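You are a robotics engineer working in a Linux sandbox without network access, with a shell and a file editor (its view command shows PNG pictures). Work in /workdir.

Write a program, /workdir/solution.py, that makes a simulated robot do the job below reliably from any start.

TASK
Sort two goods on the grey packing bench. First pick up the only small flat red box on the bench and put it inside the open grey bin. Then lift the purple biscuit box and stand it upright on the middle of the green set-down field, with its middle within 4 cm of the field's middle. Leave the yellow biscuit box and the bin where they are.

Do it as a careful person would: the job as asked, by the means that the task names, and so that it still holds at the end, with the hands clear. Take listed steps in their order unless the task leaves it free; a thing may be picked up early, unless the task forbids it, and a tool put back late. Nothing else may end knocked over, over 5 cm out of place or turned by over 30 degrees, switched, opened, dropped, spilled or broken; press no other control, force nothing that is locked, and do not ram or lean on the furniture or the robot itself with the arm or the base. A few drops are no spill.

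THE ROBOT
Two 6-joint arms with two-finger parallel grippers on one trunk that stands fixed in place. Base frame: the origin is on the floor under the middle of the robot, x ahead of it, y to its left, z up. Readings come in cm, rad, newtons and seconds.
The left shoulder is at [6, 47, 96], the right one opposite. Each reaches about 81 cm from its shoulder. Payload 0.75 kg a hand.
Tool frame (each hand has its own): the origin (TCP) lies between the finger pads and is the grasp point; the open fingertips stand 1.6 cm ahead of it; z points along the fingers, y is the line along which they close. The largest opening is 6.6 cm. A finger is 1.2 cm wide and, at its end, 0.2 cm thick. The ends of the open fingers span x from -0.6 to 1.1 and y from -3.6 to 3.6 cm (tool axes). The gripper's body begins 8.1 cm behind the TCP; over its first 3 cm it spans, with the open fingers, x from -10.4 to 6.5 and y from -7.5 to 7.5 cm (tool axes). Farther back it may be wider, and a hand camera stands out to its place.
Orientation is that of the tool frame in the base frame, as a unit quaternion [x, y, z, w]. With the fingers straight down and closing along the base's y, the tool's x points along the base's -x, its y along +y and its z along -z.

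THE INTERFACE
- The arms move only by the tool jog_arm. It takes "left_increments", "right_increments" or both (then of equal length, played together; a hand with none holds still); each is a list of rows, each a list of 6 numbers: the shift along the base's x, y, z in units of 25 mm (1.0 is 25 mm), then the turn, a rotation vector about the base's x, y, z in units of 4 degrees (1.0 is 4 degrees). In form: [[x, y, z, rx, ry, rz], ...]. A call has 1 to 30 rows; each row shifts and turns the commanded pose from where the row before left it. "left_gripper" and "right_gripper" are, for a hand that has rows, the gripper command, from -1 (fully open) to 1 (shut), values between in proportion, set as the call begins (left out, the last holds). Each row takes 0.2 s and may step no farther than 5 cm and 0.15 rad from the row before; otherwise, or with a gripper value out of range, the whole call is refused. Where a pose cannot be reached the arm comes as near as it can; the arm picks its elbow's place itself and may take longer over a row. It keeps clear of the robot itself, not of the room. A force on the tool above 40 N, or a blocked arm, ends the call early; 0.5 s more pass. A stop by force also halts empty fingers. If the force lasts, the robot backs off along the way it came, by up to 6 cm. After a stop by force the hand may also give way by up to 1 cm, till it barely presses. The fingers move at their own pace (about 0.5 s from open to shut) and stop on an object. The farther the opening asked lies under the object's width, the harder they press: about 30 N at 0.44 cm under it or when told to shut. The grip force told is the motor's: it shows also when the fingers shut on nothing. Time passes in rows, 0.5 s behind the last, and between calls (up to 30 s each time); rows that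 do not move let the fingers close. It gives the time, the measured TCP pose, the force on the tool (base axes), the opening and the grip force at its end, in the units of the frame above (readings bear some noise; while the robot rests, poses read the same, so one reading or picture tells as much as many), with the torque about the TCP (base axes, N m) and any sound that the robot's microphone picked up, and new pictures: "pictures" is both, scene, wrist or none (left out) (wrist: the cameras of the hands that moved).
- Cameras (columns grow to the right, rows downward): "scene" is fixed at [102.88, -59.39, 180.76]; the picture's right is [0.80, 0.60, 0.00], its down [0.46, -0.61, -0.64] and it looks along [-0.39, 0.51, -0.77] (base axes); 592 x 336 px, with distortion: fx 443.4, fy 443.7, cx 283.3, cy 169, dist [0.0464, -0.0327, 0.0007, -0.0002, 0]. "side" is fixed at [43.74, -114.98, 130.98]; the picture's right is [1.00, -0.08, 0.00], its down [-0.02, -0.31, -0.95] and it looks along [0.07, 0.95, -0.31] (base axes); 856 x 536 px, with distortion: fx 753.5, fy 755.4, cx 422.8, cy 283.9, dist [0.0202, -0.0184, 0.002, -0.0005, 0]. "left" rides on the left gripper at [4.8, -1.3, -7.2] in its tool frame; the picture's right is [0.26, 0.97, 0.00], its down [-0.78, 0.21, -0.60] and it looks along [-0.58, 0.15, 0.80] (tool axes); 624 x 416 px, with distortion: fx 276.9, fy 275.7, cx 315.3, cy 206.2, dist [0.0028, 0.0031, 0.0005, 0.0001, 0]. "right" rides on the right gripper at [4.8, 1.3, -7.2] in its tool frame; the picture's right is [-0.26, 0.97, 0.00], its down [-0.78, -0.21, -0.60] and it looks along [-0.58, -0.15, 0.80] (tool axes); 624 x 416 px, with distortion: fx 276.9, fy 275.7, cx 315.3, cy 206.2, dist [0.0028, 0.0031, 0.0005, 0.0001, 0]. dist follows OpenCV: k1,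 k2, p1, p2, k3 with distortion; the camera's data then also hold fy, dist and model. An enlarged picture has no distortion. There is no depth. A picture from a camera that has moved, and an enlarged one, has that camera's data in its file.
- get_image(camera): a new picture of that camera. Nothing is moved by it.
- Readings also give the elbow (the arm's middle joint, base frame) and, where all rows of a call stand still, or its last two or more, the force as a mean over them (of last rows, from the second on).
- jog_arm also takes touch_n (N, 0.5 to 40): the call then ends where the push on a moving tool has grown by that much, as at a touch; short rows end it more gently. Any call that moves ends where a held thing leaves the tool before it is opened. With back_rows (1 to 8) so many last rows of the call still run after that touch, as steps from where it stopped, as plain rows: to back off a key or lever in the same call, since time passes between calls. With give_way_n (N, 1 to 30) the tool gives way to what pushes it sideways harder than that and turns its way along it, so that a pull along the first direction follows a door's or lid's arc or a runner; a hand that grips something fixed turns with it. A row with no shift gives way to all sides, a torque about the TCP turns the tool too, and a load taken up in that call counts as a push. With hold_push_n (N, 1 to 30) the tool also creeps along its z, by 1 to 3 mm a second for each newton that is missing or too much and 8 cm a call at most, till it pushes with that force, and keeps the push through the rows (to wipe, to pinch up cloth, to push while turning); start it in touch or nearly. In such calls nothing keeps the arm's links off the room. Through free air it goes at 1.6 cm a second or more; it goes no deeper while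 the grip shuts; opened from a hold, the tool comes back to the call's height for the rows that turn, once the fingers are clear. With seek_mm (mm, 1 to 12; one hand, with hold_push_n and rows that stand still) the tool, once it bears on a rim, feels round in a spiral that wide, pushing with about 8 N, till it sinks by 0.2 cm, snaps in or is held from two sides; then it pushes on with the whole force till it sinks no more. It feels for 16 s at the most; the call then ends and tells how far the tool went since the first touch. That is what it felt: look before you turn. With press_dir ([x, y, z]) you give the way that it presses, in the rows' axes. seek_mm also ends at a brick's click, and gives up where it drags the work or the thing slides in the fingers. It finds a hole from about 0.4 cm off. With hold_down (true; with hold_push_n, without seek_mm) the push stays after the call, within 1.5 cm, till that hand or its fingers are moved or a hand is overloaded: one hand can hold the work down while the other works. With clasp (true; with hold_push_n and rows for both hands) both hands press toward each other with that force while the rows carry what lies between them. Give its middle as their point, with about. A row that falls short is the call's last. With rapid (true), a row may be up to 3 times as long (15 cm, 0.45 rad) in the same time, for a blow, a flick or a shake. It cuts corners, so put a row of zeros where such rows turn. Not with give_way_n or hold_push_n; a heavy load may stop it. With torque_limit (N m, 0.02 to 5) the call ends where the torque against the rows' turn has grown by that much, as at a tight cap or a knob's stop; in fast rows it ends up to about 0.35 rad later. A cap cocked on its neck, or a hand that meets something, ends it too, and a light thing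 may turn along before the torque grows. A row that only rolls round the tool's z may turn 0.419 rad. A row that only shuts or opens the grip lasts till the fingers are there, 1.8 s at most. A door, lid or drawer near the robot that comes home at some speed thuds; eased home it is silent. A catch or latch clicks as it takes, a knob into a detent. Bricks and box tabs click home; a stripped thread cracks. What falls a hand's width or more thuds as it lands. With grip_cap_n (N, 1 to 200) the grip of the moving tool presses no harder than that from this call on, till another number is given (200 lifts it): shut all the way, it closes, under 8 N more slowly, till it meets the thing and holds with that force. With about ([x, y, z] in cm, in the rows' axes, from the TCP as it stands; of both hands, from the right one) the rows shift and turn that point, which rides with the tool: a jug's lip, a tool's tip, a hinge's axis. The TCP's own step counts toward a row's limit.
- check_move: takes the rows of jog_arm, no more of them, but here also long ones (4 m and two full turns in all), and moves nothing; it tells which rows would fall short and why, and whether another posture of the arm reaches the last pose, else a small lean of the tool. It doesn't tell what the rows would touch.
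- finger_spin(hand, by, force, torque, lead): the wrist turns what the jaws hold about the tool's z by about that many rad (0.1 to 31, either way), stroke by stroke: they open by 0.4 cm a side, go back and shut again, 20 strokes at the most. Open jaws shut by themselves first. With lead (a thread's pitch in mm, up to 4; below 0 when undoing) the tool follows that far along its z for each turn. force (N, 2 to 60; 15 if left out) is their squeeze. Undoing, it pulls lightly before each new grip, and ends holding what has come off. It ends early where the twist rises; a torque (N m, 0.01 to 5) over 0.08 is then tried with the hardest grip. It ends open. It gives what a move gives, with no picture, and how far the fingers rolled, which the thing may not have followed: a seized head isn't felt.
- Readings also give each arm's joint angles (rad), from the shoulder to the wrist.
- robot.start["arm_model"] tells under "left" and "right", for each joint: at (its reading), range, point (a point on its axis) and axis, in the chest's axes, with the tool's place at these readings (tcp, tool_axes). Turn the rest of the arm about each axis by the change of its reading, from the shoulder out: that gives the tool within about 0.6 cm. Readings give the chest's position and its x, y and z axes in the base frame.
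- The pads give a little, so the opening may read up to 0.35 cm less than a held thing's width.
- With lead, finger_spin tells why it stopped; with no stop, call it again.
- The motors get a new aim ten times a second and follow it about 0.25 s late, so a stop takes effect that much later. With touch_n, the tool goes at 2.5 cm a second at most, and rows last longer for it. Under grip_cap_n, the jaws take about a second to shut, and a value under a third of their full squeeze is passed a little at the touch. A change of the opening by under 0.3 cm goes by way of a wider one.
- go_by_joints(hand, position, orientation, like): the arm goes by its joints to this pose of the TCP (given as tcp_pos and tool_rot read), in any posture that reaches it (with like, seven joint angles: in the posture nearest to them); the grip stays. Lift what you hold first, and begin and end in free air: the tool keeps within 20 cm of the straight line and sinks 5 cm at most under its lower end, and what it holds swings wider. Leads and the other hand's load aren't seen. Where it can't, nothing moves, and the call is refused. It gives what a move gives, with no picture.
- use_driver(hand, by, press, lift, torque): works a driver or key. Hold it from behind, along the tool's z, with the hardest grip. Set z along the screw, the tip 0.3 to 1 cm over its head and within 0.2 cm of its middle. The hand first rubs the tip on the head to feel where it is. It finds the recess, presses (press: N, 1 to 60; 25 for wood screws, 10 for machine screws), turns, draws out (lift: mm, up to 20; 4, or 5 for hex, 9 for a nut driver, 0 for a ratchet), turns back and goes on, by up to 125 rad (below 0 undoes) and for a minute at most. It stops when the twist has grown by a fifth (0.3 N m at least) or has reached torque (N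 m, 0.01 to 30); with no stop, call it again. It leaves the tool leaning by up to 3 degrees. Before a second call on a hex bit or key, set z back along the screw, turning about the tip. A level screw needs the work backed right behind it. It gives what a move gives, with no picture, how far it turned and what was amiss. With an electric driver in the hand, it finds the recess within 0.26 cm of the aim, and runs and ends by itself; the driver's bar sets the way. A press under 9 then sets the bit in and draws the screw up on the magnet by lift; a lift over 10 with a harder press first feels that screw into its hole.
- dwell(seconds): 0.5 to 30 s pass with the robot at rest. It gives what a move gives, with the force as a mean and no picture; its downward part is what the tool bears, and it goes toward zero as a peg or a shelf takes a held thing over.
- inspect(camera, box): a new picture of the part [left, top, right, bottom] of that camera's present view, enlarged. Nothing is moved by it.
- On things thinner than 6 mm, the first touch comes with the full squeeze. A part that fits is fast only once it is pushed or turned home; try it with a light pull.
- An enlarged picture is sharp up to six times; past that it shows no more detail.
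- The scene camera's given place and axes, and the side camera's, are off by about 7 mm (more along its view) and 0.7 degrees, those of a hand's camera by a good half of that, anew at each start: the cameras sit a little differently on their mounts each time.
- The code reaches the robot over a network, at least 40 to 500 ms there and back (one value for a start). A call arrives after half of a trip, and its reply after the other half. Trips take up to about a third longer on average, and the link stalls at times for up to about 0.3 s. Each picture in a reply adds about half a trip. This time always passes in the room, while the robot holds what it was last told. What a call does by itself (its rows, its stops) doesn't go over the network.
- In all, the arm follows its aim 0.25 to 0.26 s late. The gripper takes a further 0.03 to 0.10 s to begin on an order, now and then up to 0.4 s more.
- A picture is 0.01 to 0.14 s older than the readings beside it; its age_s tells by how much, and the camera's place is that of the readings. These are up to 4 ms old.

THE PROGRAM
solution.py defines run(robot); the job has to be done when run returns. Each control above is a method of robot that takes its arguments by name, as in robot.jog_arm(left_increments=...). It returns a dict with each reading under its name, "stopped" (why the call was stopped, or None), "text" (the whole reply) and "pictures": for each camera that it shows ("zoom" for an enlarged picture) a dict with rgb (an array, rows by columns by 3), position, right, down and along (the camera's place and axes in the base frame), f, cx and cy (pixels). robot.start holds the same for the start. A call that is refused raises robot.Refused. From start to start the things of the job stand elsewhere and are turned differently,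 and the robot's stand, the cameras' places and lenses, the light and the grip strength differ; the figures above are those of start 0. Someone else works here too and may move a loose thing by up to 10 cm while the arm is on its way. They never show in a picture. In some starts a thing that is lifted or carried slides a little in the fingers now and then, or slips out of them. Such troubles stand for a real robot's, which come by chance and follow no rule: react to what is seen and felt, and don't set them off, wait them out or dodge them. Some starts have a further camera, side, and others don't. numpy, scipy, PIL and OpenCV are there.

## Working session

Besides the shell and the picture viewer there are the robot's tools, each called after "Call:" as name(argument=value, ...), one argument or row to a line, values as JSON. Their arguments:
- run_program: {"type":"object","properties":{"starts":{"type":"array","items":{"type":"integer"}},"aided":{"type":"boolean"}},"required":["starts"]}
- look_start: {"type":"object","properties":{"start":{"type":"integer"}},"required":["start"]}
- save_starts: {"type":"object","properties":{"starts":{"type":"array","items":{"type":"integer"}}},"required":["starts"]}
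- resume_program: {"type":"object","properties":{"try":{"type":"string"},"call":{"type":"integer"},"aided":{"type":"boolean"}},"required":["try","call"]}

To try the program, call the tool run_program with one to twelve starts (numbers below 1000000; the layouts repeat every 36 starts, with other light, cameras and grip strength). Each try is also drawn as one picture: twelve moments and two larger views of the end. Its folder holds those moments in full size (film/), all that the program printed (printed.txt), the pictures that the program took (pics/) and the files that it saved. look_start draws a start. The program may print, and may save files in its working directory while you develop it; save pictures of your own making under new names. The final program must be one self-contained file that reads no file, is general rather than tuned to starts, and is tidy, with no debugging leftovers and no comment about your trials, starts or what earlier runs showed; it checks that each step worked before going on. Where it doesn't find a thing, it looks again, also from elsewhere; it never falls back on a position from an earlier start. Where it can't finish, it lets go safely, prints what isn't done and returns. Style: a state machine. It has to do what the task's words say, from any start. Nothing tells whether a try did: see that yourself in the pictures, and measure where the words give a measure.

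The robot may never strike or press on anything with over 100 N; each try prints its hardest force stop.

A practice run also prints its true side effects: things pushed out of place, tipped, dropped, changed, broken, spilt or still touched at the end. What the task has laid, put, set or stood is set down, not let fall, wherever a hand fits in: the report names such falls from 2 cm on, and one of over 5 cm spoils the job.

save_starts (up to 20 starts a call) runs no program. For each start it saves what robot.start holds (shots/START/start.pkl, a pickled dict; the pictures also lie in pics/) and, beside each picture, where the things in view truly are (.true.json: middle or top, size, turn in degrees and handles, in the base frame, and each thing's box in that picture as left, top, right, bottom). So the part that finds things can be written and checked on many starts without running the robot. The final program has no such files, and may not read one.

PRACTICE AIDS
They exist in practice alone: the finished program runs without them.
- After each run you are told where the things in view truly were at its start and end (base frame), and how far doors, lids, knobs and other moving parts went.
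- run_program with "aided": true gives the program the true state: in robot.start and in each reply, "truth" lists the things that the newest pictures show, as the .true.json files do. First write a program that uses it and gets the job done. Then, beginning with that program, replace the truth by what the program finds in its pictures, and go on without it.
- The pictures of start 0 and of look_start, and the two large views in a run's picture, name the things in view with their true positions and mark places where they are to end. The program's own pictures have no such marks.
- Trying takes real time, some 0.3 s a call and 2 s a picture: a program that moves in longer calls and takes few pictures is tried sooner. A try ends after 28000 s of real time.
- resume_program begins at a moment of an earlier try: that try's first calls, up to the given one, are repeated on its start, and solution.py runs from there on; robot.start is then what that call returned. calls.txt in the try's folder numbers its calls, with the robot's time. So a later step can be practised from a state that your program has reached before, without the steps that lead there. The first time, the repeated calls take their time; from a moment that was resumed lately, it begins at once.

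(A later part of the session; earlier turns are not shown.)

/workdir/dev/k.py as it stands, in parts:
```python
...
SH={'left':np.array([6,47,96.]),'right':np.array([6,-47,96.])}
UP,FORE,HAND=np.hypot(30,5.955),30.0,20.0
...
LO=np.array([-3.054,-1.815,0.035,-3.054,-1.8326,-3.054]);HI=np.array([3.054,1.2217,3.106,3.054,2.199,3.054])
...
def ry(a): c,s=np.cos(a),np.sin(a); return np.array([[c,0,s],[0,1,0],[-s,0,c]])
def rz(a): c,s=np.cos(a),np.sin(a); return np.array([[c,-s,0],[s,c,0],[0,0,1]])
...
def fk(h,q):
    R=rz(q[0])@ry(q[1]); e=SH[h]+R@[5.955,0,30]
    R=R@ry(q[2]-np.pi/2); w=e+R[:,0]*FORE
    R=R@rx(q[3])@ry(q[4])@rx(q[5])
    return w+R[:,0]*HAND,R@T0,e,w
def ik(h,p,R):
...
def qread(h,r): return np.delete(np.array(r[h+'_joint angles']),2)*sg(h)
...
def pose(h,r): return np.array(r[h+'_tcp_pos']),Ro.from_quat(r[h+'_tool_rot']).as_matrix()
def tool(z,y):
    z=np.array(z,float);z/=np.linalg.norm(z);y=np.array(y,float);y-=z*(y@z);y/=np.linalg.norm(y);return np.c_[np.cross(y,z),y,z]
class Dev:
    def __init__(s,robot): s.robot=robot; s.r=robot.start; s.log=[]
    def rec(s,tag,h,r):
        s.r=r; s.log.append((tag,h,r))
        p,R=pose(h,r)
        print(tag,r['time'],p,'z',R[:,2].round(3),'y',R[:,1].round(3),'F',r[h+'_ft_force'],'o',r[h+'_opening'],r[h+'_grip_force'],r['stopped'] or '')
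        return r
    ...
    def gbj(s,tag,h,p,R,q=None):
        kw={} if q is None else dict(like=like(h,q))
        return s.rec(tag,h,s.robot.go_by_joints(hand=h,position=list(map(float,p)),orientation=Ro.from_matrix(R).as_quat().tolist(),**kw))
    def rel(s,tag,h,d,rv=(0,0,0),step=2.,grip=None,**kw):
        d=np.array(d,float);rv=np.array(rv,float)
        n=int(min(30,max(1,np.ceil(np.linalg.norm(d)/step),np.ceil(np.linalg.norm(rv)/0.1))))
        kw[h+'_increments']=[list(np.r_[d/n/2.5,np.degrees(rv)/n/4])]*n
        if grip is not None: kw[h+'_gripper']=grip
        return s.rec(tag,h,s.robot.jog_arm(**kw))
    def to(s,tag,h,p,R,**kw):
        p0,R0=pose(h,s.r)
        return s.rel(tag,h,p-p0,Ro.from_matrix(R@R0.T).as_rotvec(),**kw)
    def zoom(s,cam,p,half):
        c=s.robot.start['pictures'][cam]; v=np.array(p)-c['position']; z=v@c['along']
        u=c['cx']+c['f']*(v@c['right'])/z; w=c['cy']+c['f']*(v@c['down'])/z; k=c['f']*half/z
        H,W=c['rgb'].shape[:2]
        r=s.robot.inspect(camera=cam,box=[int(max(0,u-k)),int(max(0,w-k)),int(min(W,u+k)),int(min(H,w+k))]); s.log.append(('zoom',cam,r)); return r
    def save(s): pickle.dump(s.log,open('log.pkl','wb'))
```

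Call:
run_program(
  starts=[0],
  aided=true,
)

```text
start 0: the program ran to its end; ended at 25 s after 18 calls; force stops 0; side effects: red box is still touched; picture: runs/004_start0/film.png
truly, at the start (base frame, cm): small red box middle [52.2, -5.9, 88.5], turned 88.0 degrees; grey order bin middle [70.7, 23.5, 81.2], turned 169.0 degrees; biscuit box middle [52.2, -5.9, 82.0], turned -2.0 degrees; green set-down field top [64.5, -13.0, 76.5], turned -90.0 degrees; front clamp lever middle [68.3, -76.0, 84.1], turned to -25.0 degrees (shut -25.0, open 25.0)
truly, at the end (base frame, cm): small red box middle [52.6, -6.2, 105.6], turned 88.0 degrees; grey order bin middle [70.7, 23.5, 81.2], turned 169.0 degrees; biscuit box middle [52.2, -5.9, 82.0], turned -2.0 degrees; green set-down field top [64.5, -13.0, 76.5], turned -90.0 degrees; shipping box lid middle [84.2, -13.0, 85.3], turned to -0.0 degrees (shut 0.0, open 112.0); shipping box middle [84.5, -13.0, 80.7], turned -90.0 degrees
truly, parts that move: front clamp lever turns from -25 (shut) to 25 (open) degrees: -25 at the start, -25 to -25 on the way, -25 at the end; emergency stop knob slides from 0 (shut) to 13 (open) mm: 0 at the start, 0 to 0 on the way, 0 at the end; reset button slides from 0 (shut) to 5 (open) mm: -0 at the start, -0 to -0 on the way, -0 at the end; jog button slides from 0 (shut) to 5 (open) mm: -0 at the start, -0 to -0 on the way, -0 at the end; stop button slides from 0 (shut) to 5 (open) mm: -0 at the start, -0 to -0 on the way, -0 at the end; back clamp lever turns from -25 (shut) to 25 (open) degrees: -25 at the start, -25 to -25 on the way, -25 at the end; start button slides from 0 (shut) to 5 (open) mm: -0 at the start, -0 to -0 on the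 way, -0 at the end; shipping box lid turns from 0 (shut) to 112 (open) degrees: -0 at the start, -0 to -0 on the way, -0 at the end
a 1.5 [ 44.61 -55.14  99.62] z [-0.02   0.006 -1.   ] y [-0.004  1.     0.006] F [-10.6, 2.0, -1.1] o 6.6 0.1 
a 3.9 [ 44.85 -54.98  99.61] z [-0.011  0.003 -1.   ] y [ 1.     0.007 -0.011] F [-2.6, 0.7, 1.0] o 6.6 0.1 
a 6.8 [ 25.34 -72.21 103.12] z [-0.014  0.018 -1.   ] y [0.002 1.    0.018] F [10.8, -12.1, 3.8] o 6.6 0.1 
[array([-0.53,  1.09,  1.05, -1.85,  1.16, -2.51]), array([-0.53,  1.09,  1.05,  1.29, -1.16,  0.63])]
hi 9.7 [ 52.32   7.12 101.58] z [-0.042 -0.999 -0.014] y [ 0.003 -0.014  1.   ] F [-12.9, 6.0, 1.9] o 6.6 0.1 
pre 11.4 [52.91  7.23 93.79] z [-0.027 -1.    -0.003] y [ 0.001 -0.003  1.   ] F [2.3, -1.6, 4.1] o 6.6 0.1 
pre2 12.8 [52.44  7.38 88.38] z [-0.04  -0.999  0.002] y [0.014 0.001 1.   ] F [-16.1, 6.7, 7.1] o 6.6 0.1 
pre2 14.2 [52.63  3.47 88.85] z [-0.037 -0.999 -0.003] y [-0.003 -0.003  1.   ] F [-17.0, 9.2, 6.7] o 6.6 0.2 
in 16.7 [52.31 -0.7  88.66] z [-0.031 -1.     0.003] y [-0.006  0.003  1.   ] F [-18.2, 11.6, 7.2] o 6.6 0.0 
shut 18.5 [52.4  -0.75 88.66] z [-0.031 -1.     0.003] y [0.    0.003 1.   ] F [-18.5, 10.5, 6.6] o 2.0 29.7 
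{'name': 'small red box', 'centre': [52.3, -6.0, 88.8], 'size': [11.5, 9.0, 2.0], 'yaw': 89.0, 'tilt': 4, 'foot_top_z': [87.3, 90.4]}
lift 20.8 [52.49 -0.91 92.22] z [-0.033 -0.999 -0.012] y [ 0.024 -0.013  1.   ] F [20.5, -10.5, -10.2] o 1.92 29.9 
{'name': 'small red box', 'centre': [52.4, -6.1, 92.6], 'size': [11.5, 9.0, 2.0], 'yaw': 88.0, 'tilt': 5, 'foot_top_z': [91.0, 94.1]}
lift 23.4 [ 52.96  -1.26 105.61] z [-0.034 -0.999 -0.019] y [ 0.036 -0.02   0.999] F [-0.2, 1.4, -9.2] o 1.9 30.2 
turn 24.5 [ 52.97  -1.11 105.61] z [-0.028 -0.993 -0.113] y [ 0.028 -0.113  0.993] F [-1.3, 1.2, -8.3] o 1.9 30.2 
{'name': 'small red box', 'centre': [52.6, -6.2, 105.6], 'size': [11.5, 9.0, 2.0], 'yaw': 88.0, 'tilt': 9, 'foot_top_z': [103.5, 107.7]}
```

```bash
cd /workdir/runs/004_start0; ls pics | grep png | tr '\n' ' '; python3 -c "
import cv2,glob,numpy as np,pickle
L=pickle.load(open('log.pkl','rb'))
print([l for l in L[-1][2]['text'].split('\n') if not l.startswith(('right','chest'))])
fs=sorted(glob.glob('pics/*zoom*.png'))
ims=[cv2.imread(f) for f in fs]
print([i.shape for i in ims])
im=np.hstack(ims[:2]); im=(255*(im/255.)**0.5).astype('uint8')
cv2.imwrite('/tmp/a.png',im)
w=[cv2.imread(f) for f in sorted(glob.glob('pics/*left*.png'))[1:5]]
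z=[cv2.resize(i,(624,354)) for i in ims[3:6]]
cv2.imwrite('/tmp/b.png',np.vstack([np.hstack(w[:3]),np.hstack(z)]))
"
```

```text
000_left.png 000_right.png 000_scene.png 000_side.png 002_zoom.png 004_zoom.png 008_left.png 011_left.png 012_zoom.png 013_left.png 014_zoom.png 015_left.png 017_zoom.png 018_left.png 019_zoom.png 021_left.png 021_scene.png ['time: 24.5', 'left_tcp_pos: [52.97, -1.11, 105.61]', 'left_tool_rot: [0.746, 0.001, -0.02, 0.666]', 'left_ft_force: [-1.3, 1.2, -8.3]', 'left_wrist_torque: [-0.1, 0.07, -0.08]', 'left_opening: 1.9', 'left_grip_force: 30.2', 'left_joint angles: [0.536, 0.801, 0.0, 0.929, 1.531, 1.052, 3.054]', 'left_elbow: [28.23, 34.11, 112.58]', 'left hand out of reach, approached as far as the arm can: row 2 (row 2: joint 6 at its end (1 is at the shoulder); short by 0.2 cm and 0.105 rad)', "left joints allow a turn about the tool's z of: [6.109, 0.0]"]
[(537, 856, 3), (537, 856, 3), (335, 592, 3), (335, 592, 3), (335, 592, 3), (335, 592, 3)]
```

View /tmp/a.png

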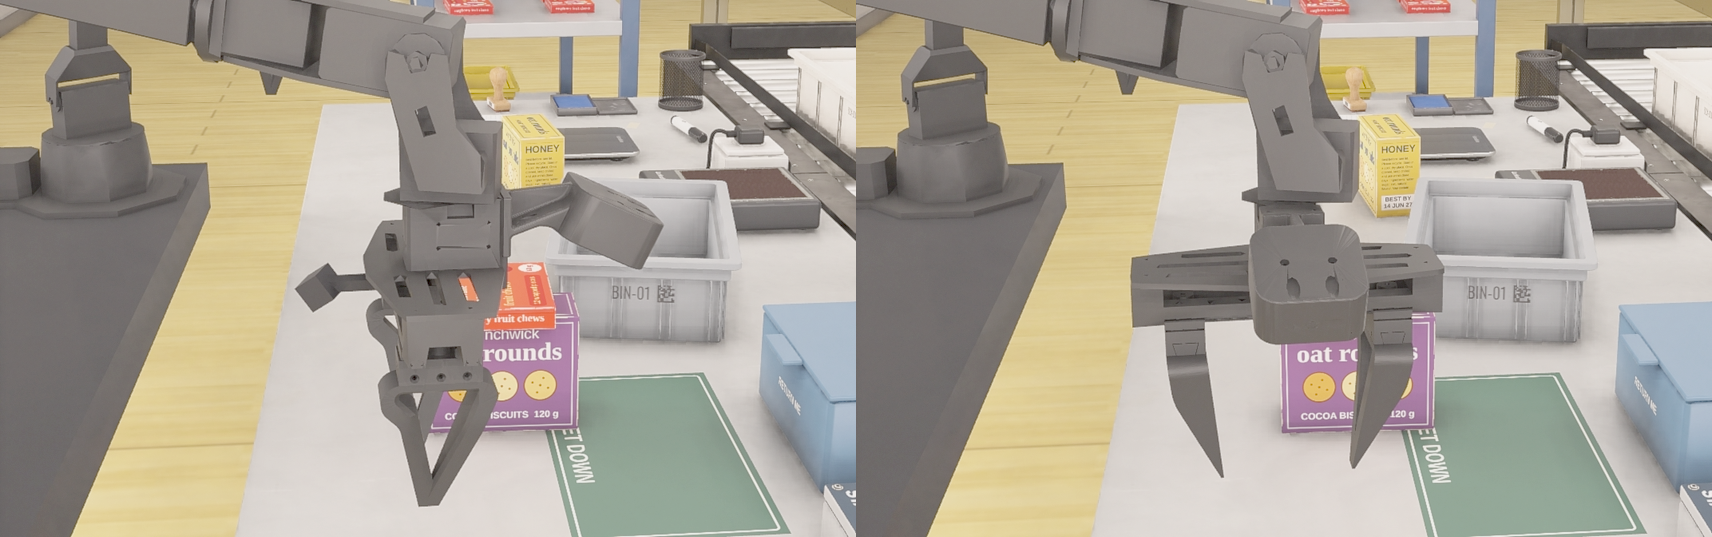

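View /tmp/b.png

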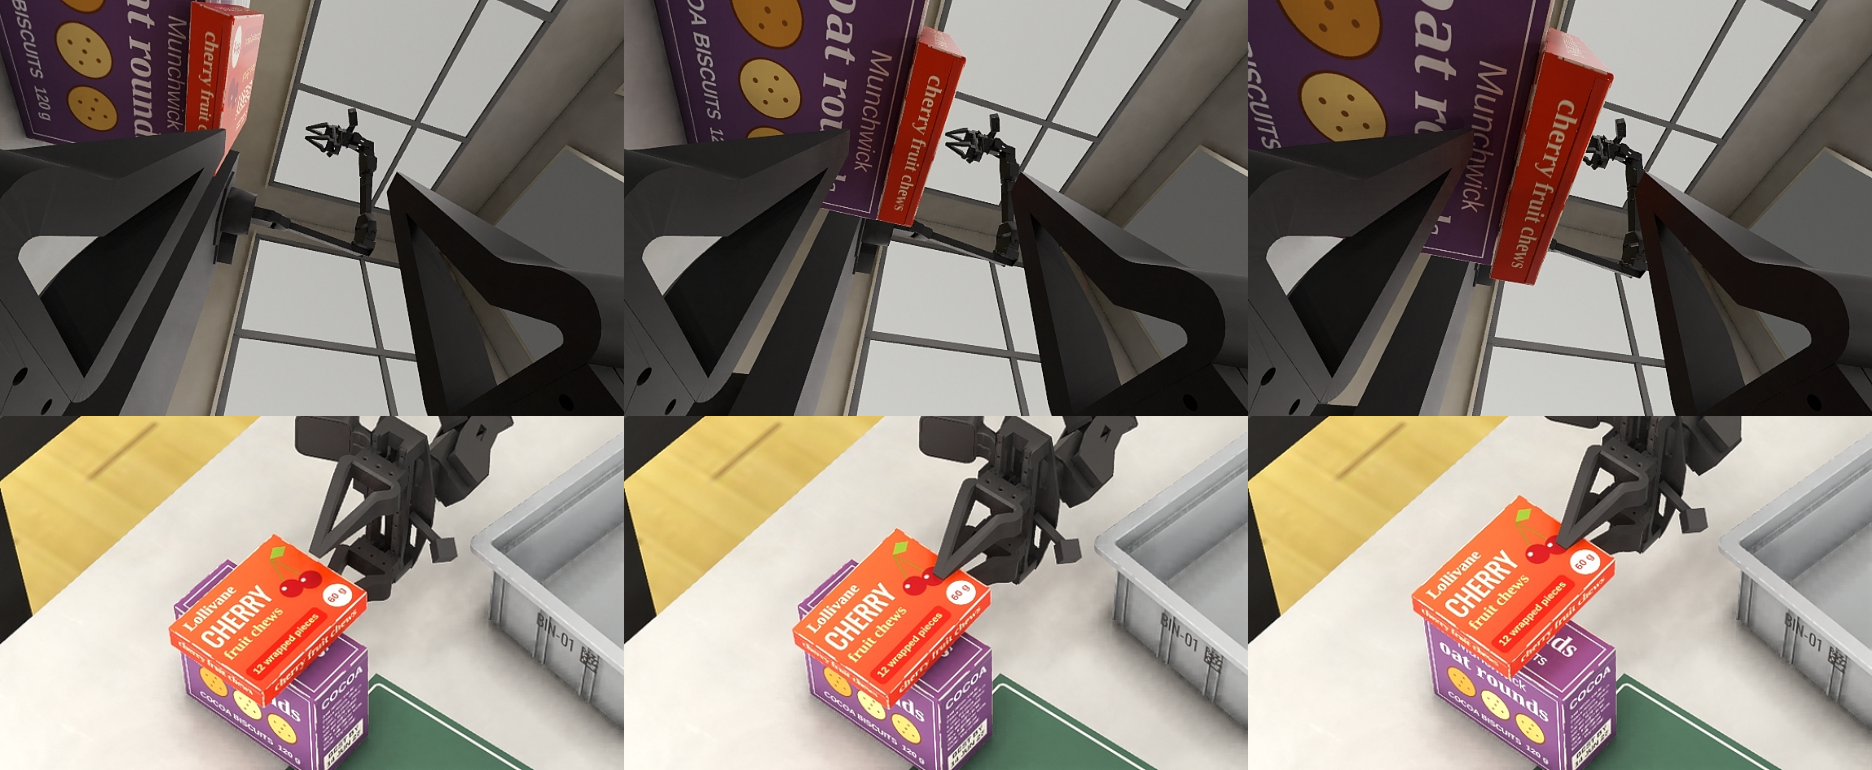

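```bash
cd /workdir; cat > dev/ov.py <<'E'
import sys; sys.path.insert(0,'/workdir/dev')
from k import *
import cv2,json,itertools
def proj(c,P):
    v=np.atleast_2d(P)-c['position']; z=v@c['along']; x=v@c['right']/z; y=v@c['down']/z
    if 'dist' in c:
        k=c['dist']; r=x*x+y*y; s=1+k[0]*r+k[1]*r*r; x,y=x*s,y*s
    return np.c_[c['cx']+c['f']*x,c['cy']+c.get('fy',c['f'])*y]
def box(im,c,cen,size,R,col,S=1):
    V=np.array(list(itertools.product((-.5,.5),repeat=3)))*size@R.T+cen
    u=(proj(c,V)+.5)*S-.5
    for i in range(8):
        for j in range(i):
            if bin(i^j).count('1')==1: cv2.line(im,tuple((u[i]*16).astype(int)),tuple((u[j]*16).astype(int)),col,1,cv2.LINE_AA,4)
if __name__=='__main__':
    out=[]
    for i in (4,21,7,20):
        s=pickle.load(open(f'shots/{i}/start.pkl','rb')); c=s['pictures']['scene']
        im=cv2.resize(c['rgb'][:,:,::-1],None,fx=1.5,fy=1.5)
        b=json.load(open(f'shots/{i}/pics/000_scene.true.json'))['things'][1]; R=rz(np.radians(b['yaw']))
        box(im,c,np.array([-1.5,0,80.8]),np.array([38,122,5]),np.eye(3),(0,255,0),1.5)
        box(im,c,np.array([-8,0,120]),np.array([4,4,74]),np.eye(3),(0,255,0),1.5)
        box(im,c,np.r_[b['centre'][:2],86],np.array([20,30,0]),R,(0,0,255),1.5)
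        box(im,c,np.r_[b['centre'][:2],81.65],np.array([17,27,8.7]),R,(255,0,0),1.5)
        out.append(im)
    cv2.imwrite('/tmp/a.png',np.vstack([np.hstack(out[:2]),np.hstack(out[2:])]))
E
python3 dev/ov.py
```

```text
(no output)
```

View /tmp/a.png

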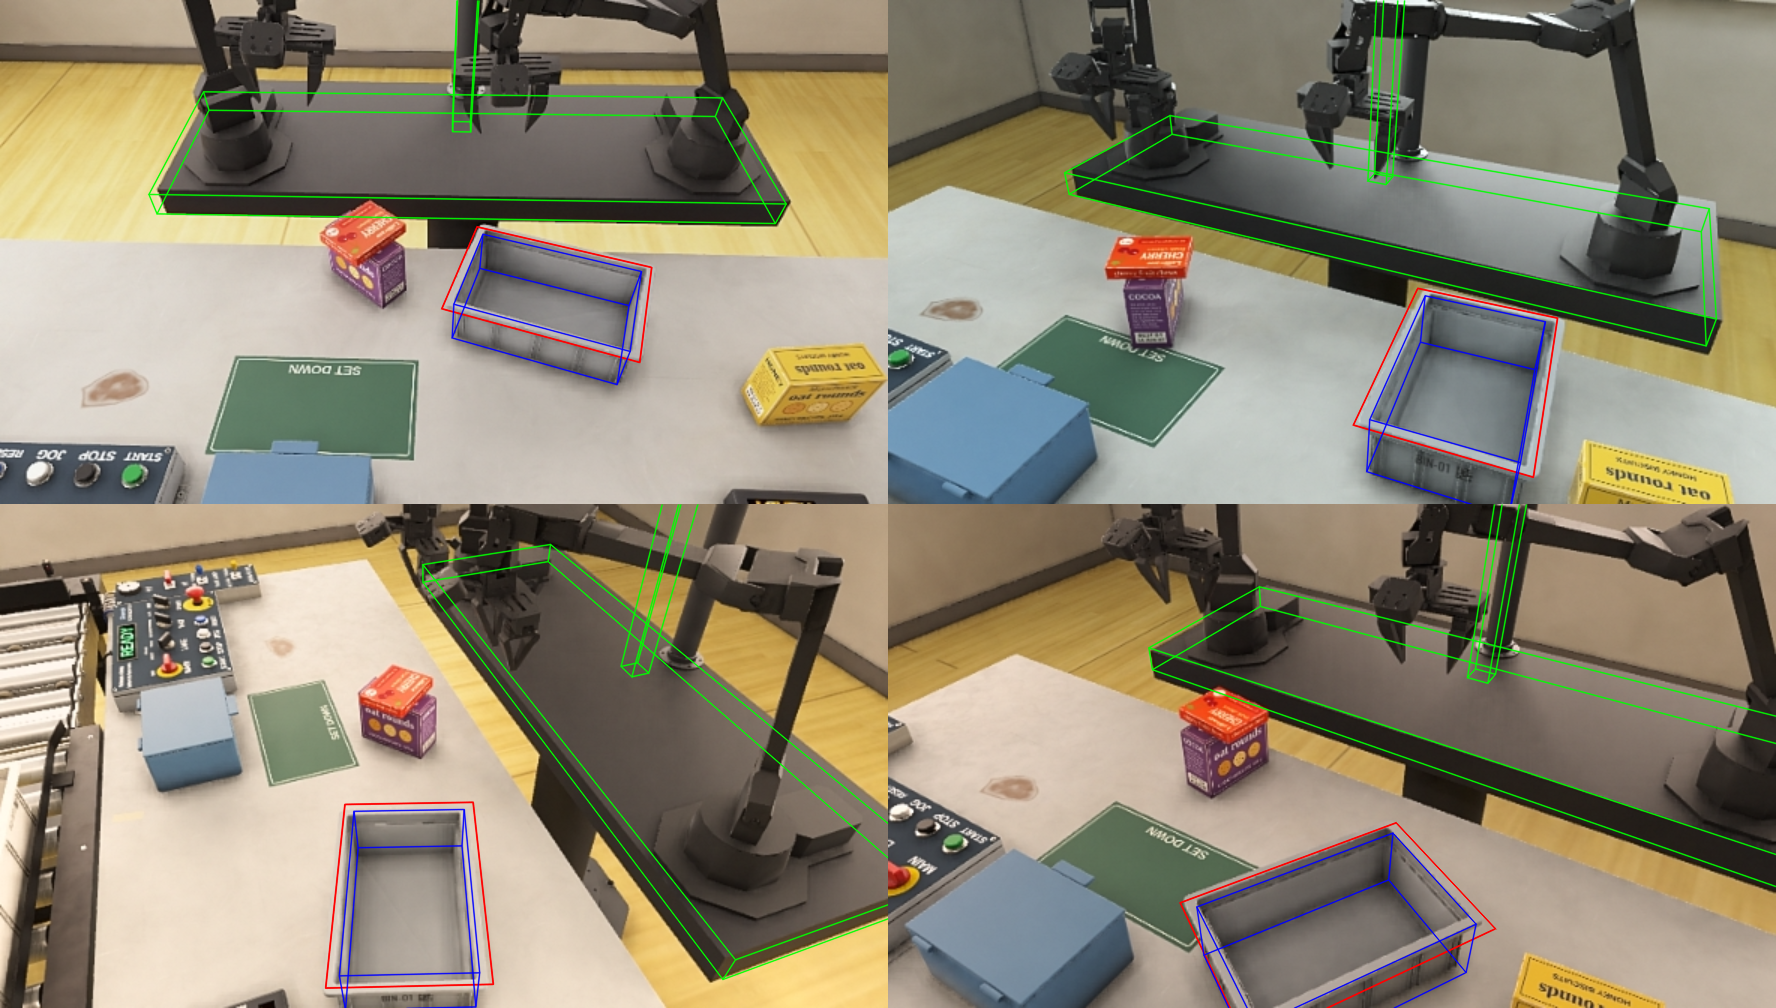

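```bash
cd /workdir; cat > dev/cov.py <<'E'
import sys; sys.path.insert(0,'/workdir/dev')
from k import *
import json,itertools
def grid(lo,hi,step=1.6):
    ax=[np.linspace(a,b,max(2,int(np.ceil((b-a)/step))+1)) for a,b in zip(lo,hi)]
    P=np.array(list(itertools.product(*ax)))
    return P[((P==lo)|(P==hi)).sum(1)>=2]
BODY=np.vstack([grid([-2.4,-7.5,-11.1],[2.4,7.5,-8.1]),grid([3,-2.6,-10],[6.5,2.6,-7]),grid([-10.4,-2.4,-14],[-5,2.4,-8.6]),grid([-3.3,-3,-22],[3.3,3,-11],2.5)])
def fingers(o):
    P=[]
    for z,xl,xh,t in [(1.6,-.6,1.1,.3),(0,-1,1.4,.8),(-2,-1.6,1.9,1.6),(-4.5,-2.6,2.6,2.4),(-7,-2.4,2.4,2.5)]:
        for s in(1,-1):
            for x in(xl,xh): P+=[[x,s*(o/2+t),z],[x,s*(o/2+.1),z]]
    return np.array(P)
def sd(P,b):
    c,R,s=b; d=np.abs((P-c)@R)-s/2
    return (np.linalg.norm(np.maximum(d,0),axis=1)+np.minimum(d.max(1),0)).min()
def walls(c,yaw):
    R=rz(yaw); return [(np.r_[c[:2],81.25]+R@o,R,np.array(s)) for o,s in [([9.2,0,0],[1.6,30,9.5]),([-9.2,0,0],[1.6,30,9.5]),([0,14.2,0],[20,1.6,9.5]),([0,-14.2,0],[20,1.6,9.5])]]
PLAT=(np.array([-5,0,81.]),np.eye(3),np.array([45,124,4.6]))
def reach(h,p,R): return np.linalg.norm(p-R[:,2]*HAND-SH[h])
def ok(h,p,R,m=59):
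    return reach(h,p,R)<m and any(((q>LO+.1)&(q<HI-.1)).all() for q in ik(h,p,R))
def picks(h,red,pur,W,pitches=(0,)):
    out=[]
    for end in(0,np.pi):
      for al in(0,20,-20,40,-40,60,-60):
        for up in(1,-1):
          for pt in pitches:
            a=np.radians(al); A=rz(red[1]+end); z=A@rz(a)@ry(np.radians(pt))
            tip=red[0]+A@[-3.5-0.85*abs(np.sin(a)),np.clip(-4.2*np.tan(a),-2.2,2.2),0]
            R=tool(z[:,0],z[:,2]*up); p=tip-1.6*R[:,2]+[0,0,.3+8.5*np.sin(np.radians(pt))]
            if not(ok(h,p,R) and ok(h,p+[0,0,8],R)): continue
            cl=min(sd(BODY@R.T+p-k*R[:,2],b) for b in W+[PLAT,pur] for k in(0,3.5))
            cl=min(cl,min(sd(fingers(6.6)@R.T+p-k*R[:,2],b) for b in W+[PLAT] for k in(0,3.5)))
            if cl>1.5: out.append((al*up,al,up,pt,round(cl,1)))
    return out
def places(h,binc,byaw,W):
    out=[]
    for al in(0,20,-20,40,-40,60,-60):
      for end in(0,np.pi):
       for dy in(0,20,-20):
        for phi in(50,60,70,80):
          for up in(1,-1):
            a=np.radians(al*up); U=rz(byaw+np.pi/2+end+np.radians(dy)); A=U@ry(np.radians(phi))
            foot=np.r_[binc[:2],77.3]+U@[8,0,0]
            c=foot+A@[-5.75,0,1]; z=A@rz(a)
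            tip=c+A@[-3.5-0.85*abs(np.sin(a)),np.clip(-4.2*np.tan(a),-2.2,2.2),0]
            R=tool(z[:,0],z[:,2]*up); p=tip-1.6*R[:,2]
            low=foot+U@[-11,0,0]+[0,0,3]+A@[0,(tip-c)@A[:,1],0]; p2=low-1.6*R[:,2]+3.3*A[:,2]
            if not(ok(h,p,R) and ok(h,p2,R) and ok(h,p+[0,0,11],R)): continue
            cl=min(sd(np.vstack([BODY,fingers(6.6)])@R.T+pp,b) for b in W+[PLAT] for pp in(p,p2))
            if cl>1.0: out.append((al,dy,phi,round(cl,1)))
    return out
def purple(h,c,yaw):
    out=[]
    for end in(0,np.pi):
      for th in(0,15,30,45,60):
        for off in(0,2,4):
          for fl in(1,-1):
            A=rz(yaw+end); t=np.radians(th); R=tool(A@[np.sin(t),0,-np.cos(t)],A[:,1]*fl); p=np.r_[c[:2],85.5]-A[:,0]*off
            if ok(h,p,R) and ok(h,p-5*R[:,2],R): out.append((th,off,fl))
    return out
if __name__=='__main__':
  for i in range(36):
    T=json.load(open(f'shots/{i}/pics/000_scene.true.json'))['things']
    red=(np.array(T[0]['centre']),np.radians(T[0]['yaw'])); bc=np.array(T[1]['centre']); by=np.radians(T[1]['yaw'])
    pur=(np.array(T[2]['centre']),rz(np.radians(T[2]['yaw'])),np.array(T[2]['size'])); W=walls(bc,by)
    s=f'{i:2d}'
    for h in('left','right'):
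        pk=picks(h,red,pur,W); pl=places(h,bc,by,W)
        a=set(x[0] for x in pk); b=set(x[0] for x in pl)
        f=lambda S: str(min(abs(x) for x in S)) if S else '-'
        s+=f' | {h[0]} pick {f(a):>2} pitched {f([x[0] for x in picks(h,red,pur,W,(15,))]):>2} place {f(b):>2} both {f(a&b):>2}'
    F=np.array(T[3]['top']); r=F-SH['right']
    pl=set(x[:2] for x in purple('right',F,np.arctan2(r[1],r[0]))); pk=set(x[:2] for x in purple('right',pur[0],np.radians(T[2]['yaw'])))
    print(s,'| purple',sorted(pl&pk)[:2],'Rpick',sorted(pk)[-1:], 'L',sorted(set(x[:2] for x in purple('left',pur[0],np.radians(T[2]['yaw']))))[:1])
E
time python3 dev/cov.py
```

```text
 0 | l pick 20 pitched  0 place  - both  - | r pick  0 pitched  0 place  - both  - | purple [(30, 0), (30, 2)] Rpick [(60, 4)] L [(60, 4)]
 1 | l pick  - pitched  - place  0 both  - | r pick  0 pitched  0 place  - both  - | purple [(0, 4), (15, 0)] Rpick [(60, 4)] L []
 2 | l pick 40 pitched 20 place  - both  - | r pick 40 pitched  0 place  - both  - | purple [(15, 2), (15, 4)] Rpick [(60, 4)] L []
 3 | l pick 60 pitched 40 place  0 both  - | r pick  0 pitched  0 place  - both  - | purple [(15, 0), (15, 2)] Rpick [(60, 4)] L [(45, 0)]
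 4 | l pick  - pitched  0 place  0 both  - | r pick  0 pitched  0 place  - both  - | purple [(0, 2), (0, 4)] Rpick [(60, 4)] L []
 5 | l pick  - pitched  - place  - both  - | r pick  0 pitched  0 place  - both  - | purple [(0, 4), (15, 0)] Rpick [(60, 4)] L []
 6 | l pick  - pitched  0 place  0 both  - | r pick 20 pitched  0 place  - both  - | purple [(0, 4), (15, 0)] Rpick [(60, 4)] L [(60, 4)]
 7 | l pick 40 pitched 20 place  0 both  - | r pick  0 pitched  0 place  - both  - | purple [(15, 0), (15, 2)] Rpick [(60, 4)] L [(15, 0)]
 8 | l pick  - pitched 40 place  0 both  - | r pick 60 pitched  0 place  - both  - | purple [(15, 0), (15, 2)] Rpick [(60, 4)] L [(60, 4)]
 9 | l pick 60 pitched 60 place  0 both  - | r pick  0 pitched  0 place  - both  - | purple [] Rpick [] L [(15, 4)]
10 | l pick  0 pitched  0 place  - both  - | r pick  0 pitched  0 place  - both  - | purple [(15, 0), (15, 2)] Rpick [(60, 4)] L []
11 | l pick  - pitched  0 place  0 both  - | r pick 20 pitched  0 place  - both  - | purple [(0, 4), (15, 0)] Rpick [(60, 4)] L [(0, 2)]
12 | l pick  0 pitched  0 place 20 both 20 | r pick  0 pitched  0 place  - both  - | purple [(15, 2), (15, 4)] Rpick [(60, 4)] L []
13 | l pick  - pitched 40 place  0 both  - | r pick  0 pitched  0 place  - both  - | purple [(0, 0), (0, 2)] Rpick [(30, 0)] L [(0, 0)]
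14 | l pick  0 pitched  0 place  0 both  0 | r pick 20 pitched 20 place  - both  - | purple [(15, 0), (15, 2)] Rpick [(60, 4)] L []
15 | l pick 20 pitched  0 place  0 both 20 | r pick  0 pitched  0 place  - both  - | purple [(0, 4), (15, 0)] Rpick [(60, 4)] L [(15, 4)]
16 | l pick 60 pitched 20 place  0 both  - | r pick 60 pitched  0 place  - both  - | purple [(0, 0), (0, 2)] Rpick [(60, 4)] L [(15, 2)]
17 | l pick 20 pitched  0 place  0 both 20 | r pick  0 pitched  0 place  - both  - | purple [(0, 4), (15, 0)] Rpick [(60, 4)] L []
18 | l pick 20 pitched 20 place  0 both 20 | r pick  0 pitched  0 place  - both  - | purple [(15, 0), (15, 2)] Rpick [(60, 4)] L []
19 | l pick  - pitched  0 place  0 both  - | r pick  0 pitched  0 place  - both  - | purple [(0, 4), (15, 0)] Rpick [(60, 0)] L []
20 | l pick 20 pitched 20 place  - both  - | r pick  0 pitched  0 place  - both  - | purple [(0, 2), (0, 4)] Rpick [(60, 4)] L []
21 | l pick  0 pitched  0 place  0 both  0 | r pick  0 pitched  0 place  - both  - | purple [(0, 4), (15, 0)] Rpick [(60, 4)] L []
22 | l pick  - pitched 60 place  0 both  - | r pick  0 pitched  0 place  - both  - | purple [(30, 0), (30, 2)] Rpick [(60, 4)] L [(45, 2)]
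23 | l pick 20 pitched 20 place  0 both 20 | r pick 20 pitched 20 place  - both  - | purple [(0, 4), (15, 0)] Rpick [(60, 4)] L []
24 | l pick 20 pitched  0 place  0 both 20 | r pick  0 pitched  0 place  - both  - | purple [(0, 4), (15, 0)] Rpick [(60, 4)] L []
25 | l pick  - pitched 60 place  0 both  - | r pick  0 pitched  0 place  - both  - | purple [(15, 4), (30, 0)] Rpick [(60, 4)] L []
26 | l pick  0 pitched  0 place  0 both  0 | r pick  0 pitched  0 place  - both  - | purple [(15, 2), (15, 4)] Rpick [(60, 4)] L []
27 | l pick 20 pitched  0 place 20 both 20 | r pick  0 pitched  0 place  - both  - | purple [(15, 0), (15, 2)] Rpick [(60, 4)] L []
28 | l pick 40 pitched 20 place  - both  - | r pick 40 pitched  0 place  - both  - | purple [(0, 4), (15, 0)] Rpick [(60, 4)] L []
29 | l pick 20 pitched  0 place  0 both 20 | r pick  0 pitched  0 place  - both  - | purple [(0, 2), (0, 4)] Rpick [(60, 4)] L []
30 | l pick  - pitched  0 place  0 both  - | r pick  0 pitched  0 place  - both  - | purple [(0, 4), (15, 0)] Rpick [(60, 4)] L [(0, 2)]
31 | l pick  - pitched 20 place  0 both  - | r pick  0 pitched  0 place  - both  - | purple [] Rpick [] L [(15, 4)]
32 | l pick  - pitched 60 place  0 both  - | r pick  0 pitched  0 place  - both  - | purple [(15, 2), (15, 4)] Rpick [(60, 4)] L [(30, 2)]
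33 | l pick 40 pitched  0 place  0 both  - | r pick  0 pitched  0 place  - both  - | purple [(15, 0), (15, 2)] Rpick [(60, 4)] L []
34 | l pick  - pitched 20 place  0 both  - | r pick  0 pitched  0 place  - both  - | purple [(0, 0), (0, 2)] Rpick [(60, 4)] L []
35 | l pick  - pitched  0 place  0 both  - | r pick 20 pitched  0 place  - both  - | purple [(0, 4), (15, 0)] Rpick [(60, 4)] L [(15, 0)]
real	0m26.125s
user	0m26.208s
sys	0m0.084s
```

```bash
cd /workdir; cat dev/k.py - > solution.py <<'E'
def run(robot):
    d=Dev(robot)
    try: go(d,robot)
    finally: d.save()
def go(d,robot):
    T=robot.start['truth']; red=T[0]; b=T[1]
    d.gbj('a','right',[25,-72,104],tool([0,0,-1],[0,1,0]))
    h='left'
    c=np.array(red['centre']); a=np.radians(red['yaw'])
    z=np.array([np.cos(a),np.sin(a),0]); z*=np.sign(z@(c-SH[h])); R=tool(z,[0,0,1])
    g=c-z*(5.75-0.6)
    q=min(ik(h,g,R),key=lambda q:abs(q[3])+abs(q[5]))
    d.gbj('hi',h,g-8*z+[0,0,14],R,q)
    d.to('pre2',h,g-8*z+[0,0,0.3],R)
    d.to('pre2',h,g-4*z+[0,0,0.3],R,pictures='wrist')
    d.to('in',h,g+[0,0,0.3],R,step=0.7,pictures='wrist')
    d.rel('shut',h,[0,0,0],grip=1,pictures='wrist'); print(d.r['truth'][0])
    d.rel('lift',h,[0,0,16],step=1.5,pictures='wrist'); print(d.r['truth'][0])
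    bc=np.array(b['centre']); U=rz(np.radians(b['yaw']+90))
    if U[:,0]@(bc-SH[h])<0: U=U@rz(np.pi)
    A=U@ry(np.radians(72)); foot=np.r_[bc[:2],77.3]+U@[8,0,0]; p=foot+A@[-10.9,0,1]
    cand=[(q,tool(A[:,0],A[:,2]*s)) for s in(1,-1) for q in ik(h,p,tool(A[:,0],A[:,2]*s))]
    q,R=min(cand,key=lambda x:np.abs(x[0]-qread(h,d.r)).max()+abs(x[0][3]))
    d.gbj('over',h,p+[0,0,14],R,q)
    d.to('down',h,p+[0,0,3],R,pictures='both'); print(d.r['truth'][0])
    for k in range(4):
        d.rel('down',h,[0,0,-1],pictures='wrist'); print(d.r['truth'][0])
        if d.r['truth'][0]['foot_top_z'][0]<77.45: break
    d.zoom('scene',p,15)
    d.rel('open',h,[0,0,0],grip=-1,pictures='wrist'); print(d.r['truth'][0]);d.zoom('scene',p,15)
    d.rel('back',h,-R[:,2]*8,pictures='both'); print(d.r['truth'][0])
    d.rel('back',h,[0,0,8],pictures='both'); print(d.r['truth'][0])
E
```

```text
(no output)
```

Call:
run_program(
  starts=[21,26],
  aided=true,
)

```text
start 21: the program crashed; ended at 16 s after 8 calls; force stops 0; side effects: red box is still touched; picture: runs/005_start21/film.png
truly, at the start (base frame, cm): small red box middle [45.9, -18.4, 88.5], turned -63.0 degrees; grey order bin middle [46.4, 31.0, 81.2], turned -87.0 degrees; biscuit box middle [45.9, -18.4, 82.0], turned -153.0 degrees; green set-down field top [59.5, -18.0, 76.5], turned -90.0 degrees; start button middle [74.0, -38.8, 82.9], slid to -0.0 (shut 0.0, open 0.5); shipping box lid middle [79.2, -18.0, 85.3], turned to -0.0 degrees (shut 0.0, open 112.0)
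truly, at the end (base frame, cm): small red box middle [46.0, -19.0, 101.2], turned -63.0 degrees; grey order bin middle [46.4, 31.0, 81.2], turned -87.0 degrees; biscuit box middle [45.9, -18.4, 82.0], turned -153.0 degrees; green set-down field top [59.5, -18.0, 76.5], turned -90.0 degrees; shipping box lid middle [79.2, -18.0, 85.3], turned to -0.0 degrees (shut 0.0, open 112.0); shipping box middle [79.5, -18.0, 80.7], turned -90.0 degrees; start button middle [74.0, -38.8, 82.9], slid to -0.0 (shut 0.0, open 0.5); front clamp lever middle [63.3, -81.0, 84.1], turned to -25.0 degrees (shut -25.0, open 25.0)
truly, parts that move: start button slides from 0 (shut) to 5 (open) mm: -0 at the start, -0 to -0 on the way, -0 at the end; shipping box lid turns from 0 (shut) to 112 (open) degrees: -0 at the start, -0 to -0 on the way, -0 at the end; front clamp lever turns from -25 (shut) to 25 (open) degrees: -25 at the start, -25 to -25 on the way, -25 at the end; stop button slides from 0 (shut) to 5 (open) mm: -0 at the start, -0 to -0 on the way, -0 at the end
a 2.6 [ 25.24 -72.08 103.11] z [-0.016  0.022 -1.   ] y [0.    1.    0.022] F [10.8, -12.0, 6.7] o 6.61 0.0 
hi 6.2 [ 40.13  -6.71 102.09] z [ 0.456 -0.89  -0.008] y [ 0.007 -0.006  1.   ] F [3.1, -4.3, 5.8] o 6.6 0.1 
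pre2 8.3 [39.57 -6.26 88.29] z [ 0.454 -0.891 -0.021] y [ 0.005 -0.021  1.   ] F [-7.1, 11.6, 8.4] o 6.6 0.0 
pre2 9.6 [ 41.77 -10.19  88.55] z [ 0.455 -0.89   0.007] y [-0.003  0.007  1.   ] F [-9.7, 15.5, 7.0] o 6.6 0.1 
in 11.6 [ 43.65 -13.86  88.71] z [ 0.453 -0.892 -0.002] y [ 0.002 -0.001  1.   ] F [-12.2, 19.3, 6.7] o 6.6 0.0 
shut 12.9 [ 43.64 -13.92  88.56] z [ 0.454 -0.891 -0.002] y [ 0.003 -0.001  1.   ] F [-6.3, 12.9, 4.5] o 1.86 30.8 
{'name': 'small red box', 'centre': [46.0, -18.4, 88.7], 'size': [11.5, 9.0, 2.0], 'yaw': -63.0, 'tilt': 2, 'foot_top_z': [87.4, 89.9]}
lift 15.9 [ 43.88 -14.47 101.17] z [ 0.452 -0.891 -0.046] y [ 0.025 -0.039  0.999] F [-2.3, 3.0, -10.5] o 1.86 31.5 
{'name': 'small red box', 'centre': [46.0, -19.0, 101.1], 'size': [11.5, 9.0, 2.0], 'yaw': -63.0, 'tilt': 4, 'foot_top_z': [99.6, 102.6]}
Traceback (most recent call last):
  File "solution.py", line 62, in run
    try: go(d,robot)
         ~~^^^^^^^^^
  File "solution.py", line 83, in go
    d.gbj('over',h,p+[0,0,14],R,q)
    ~~~~~^^^^^^^^^^^^^^^^^^^^^^^^^
  File "solution.py", line 44, in gbj
    return s.rec(tag,h,s.robot.go_by_joints(hand=h,position=list(map(float,p)),orientation=Ro.from_matrix(R).as_quat().tolist(),**kw))
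                       ~~~~~~~~~~~~~~~~~~~~^^^^^^^^^^^^^^^^^^^^^^^^^^^^^^^^^^^^^^^^^^^^^^^^^^^^^^^^^^^^^^^^^^^^^^^^^^^^^^^^^^^^^^^^^^
Refused: it found no way there; nothing moved

start 26: the program crashed; ended at 17 s after 8 calls; force stops 0; side effects: red box is still touched; picture: runs/005_start26/film.png
truly, at the start (base frame, cm): small red box middle [43.4, -12.1, 88.5], turned -51.0 degrees; grey order bin middle [49.2, 18.2, 81.2], turned 59.0 degrees; biscuit box middle [43.4, -12.1, 82.0], turned -142.0 degrees; green set-down field top [64.5, -18.0, 76.5], turned -90.0 degrees
truly, at the end (base frame, cm): small red box middle [43.6, -12.4, 100.4], turned -52.0 degrees; grey order bin middle [49.2, 18.2, 81.2], turned 59.0 degrees; biscuit box middle [43.6, -12.4, 82.0], turned -142.0 degrees; green set-down field top [64.5, -18.0, 76.5], turned -90.0 degrees
truly, parts that move: shipping box lid turns from 0 (shut) to 112 (open) degrees: -0 at the start, -0 to -0 on the way, -0 at the end
a 2.9 [ 25.23 -72.06 102.98] z [-0.022  0.028 -0.999] y [0.002 1.    0.028] F [9.2, -10.7, 3.9] o 6.59 0.1 
hi 6.7 [ 35.34  -2.04 100.59] z [ 0.632 -0.774 -0.037] y [ 0.019 -0.032  0.999] F [6.6, -12.8, -3.5] o 6.62 0.0 
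pre2 8.7 [34.92 -1.39 90.06] z [ 0.629 -0.777  0.014] y [-0.01  0.01  1.  ] F [-3.4, 7.4, 7.3] o 6.62 0.0 
pre2 10.0 [37.3  -4.99 88.64] z [ 0.626 -0.78   0.006] y [0.004 0.01  1.   ] F [-7.3, 12.8, 6.8] o 6.62 0.1 
in 12.2 [40.15 -8.06 88.61] z [ 0.627 -0.779 -0.003] y [-0.001 -0.005  1.   ] F [-10.5, 14.1, 7.1] o 6.62 0.0 
shut 13.6 [40.27 -8.25 89.21] z [ 0.627 -0.779  0.018] y [-0.013  0.012  1.   ] F [-5.0, 6.2, 5.6] o 1.92 20.1 
{'name': 'small red box', 'centre': [43.5, -12.3, 88.4], 'size': [11.5, 9.0, 2.0], 'yaw': -52.0, 'tilt': 0, 'foot_top_z': [87.4, 89.4]}
lift 16.6 [ 40.37  -8.49 101.48] z [ 0.628 -0.777 -0.05 ] y [ 0.019 -0.049  0.999] F [-2.6, 3.0, -10.4] o 1.92 20.3 
{'name': 'small red box', 'centre': [43.6, -12.4, 100.3], 'size': [11.5, 9.0, 2.0], 'yaw': -52.0, 'tilt': 4, 'foot_top_z': [98.9, 101.8]}
Traceback (most recent call last):
  File "solution.py", line 62, in run
    try: go(d,robot)
         ~~^^^^^^^^^
  File "solution.py", line 83, in go
    d.gbj('over',h,p+[0,0,14],R,q)
    ~~~~~^^^^^^^^^^^^^^^^^^^^^^^^^
  File "solution.py", line 44, in gbj
    return s.rec(tag,h,s.robot.go_by_joints(hand=h,position=list(map(float,p)),orientation=Ro.from_matrix(R).as_quat().tolist(),**kw))
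                       ~~~~~~~~~~~~~~~~~~~~^^^^^^^^^^^^^^^^^^^^^^^^^^^^^^^^^^^^^^^^^^^^^^^^^^^^^^^^^^^^^^^^^^^^^^^^^^^^^^^^^^^^^^^^^^
Refused: it found no way there; nothing moved
```

```bash
cd /workdir; python3 - <<'E'
s=open('dev/k.py').read()
s=s.replace("def __init__(s,robot): s.robot=robot; s.r=robot.start; s.log=[]","def __init__(s,robot): s.robot=robot; s.r=robot.start; s.log=[]; s.cmd={h:pose(h,s.r) for h in SH}")
s=s.replace("s.r=r; s.log.append((tag,h,r))","s.r=r; r['cmd']=s.cmd[h]; s.log.append((tag,h,r))")
s=s.replace("        kw={} if q is None","        s.cmd[h]=(np.array(p,float),R)\n        kw={} if q is None")
s=s.replace("        n=int(min(30","        s.cmd[h]=(s.cmd[h][0]+d,Ro.from_rotvec(rv).as_matrix()@s.cmd[h][1])\n        n=int(min(30")
s+='''    def legs(s,tag,h,q1,n=None):
        q0=qread(h,s.r); n=n or int(np.ceil(np.abs(q1-q0).max()/1.2))
        for k in range(1,n+1):
            q=q0+(q1-q0)*k/n; p,R=fk(h,q)[:2]; s.gbj(tag,h,p,R,q)
'''
open('dev/k.py','w').write(s)
t=open('solution.py').read(); t=t[t.index('def run(robot)'):]
t=t.replace("for q in ik(h,p,tool","for q in ik(h,p+[0,0,14],tool").replace("d.gbj('over',h,p+[0,0,14],R,q)","print(qread(h,d.r).round(2),q.round(2)); d.legs('over',h,q)")
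open('solution.py','w').write(s+t)
E
```

```text
(no output)
```

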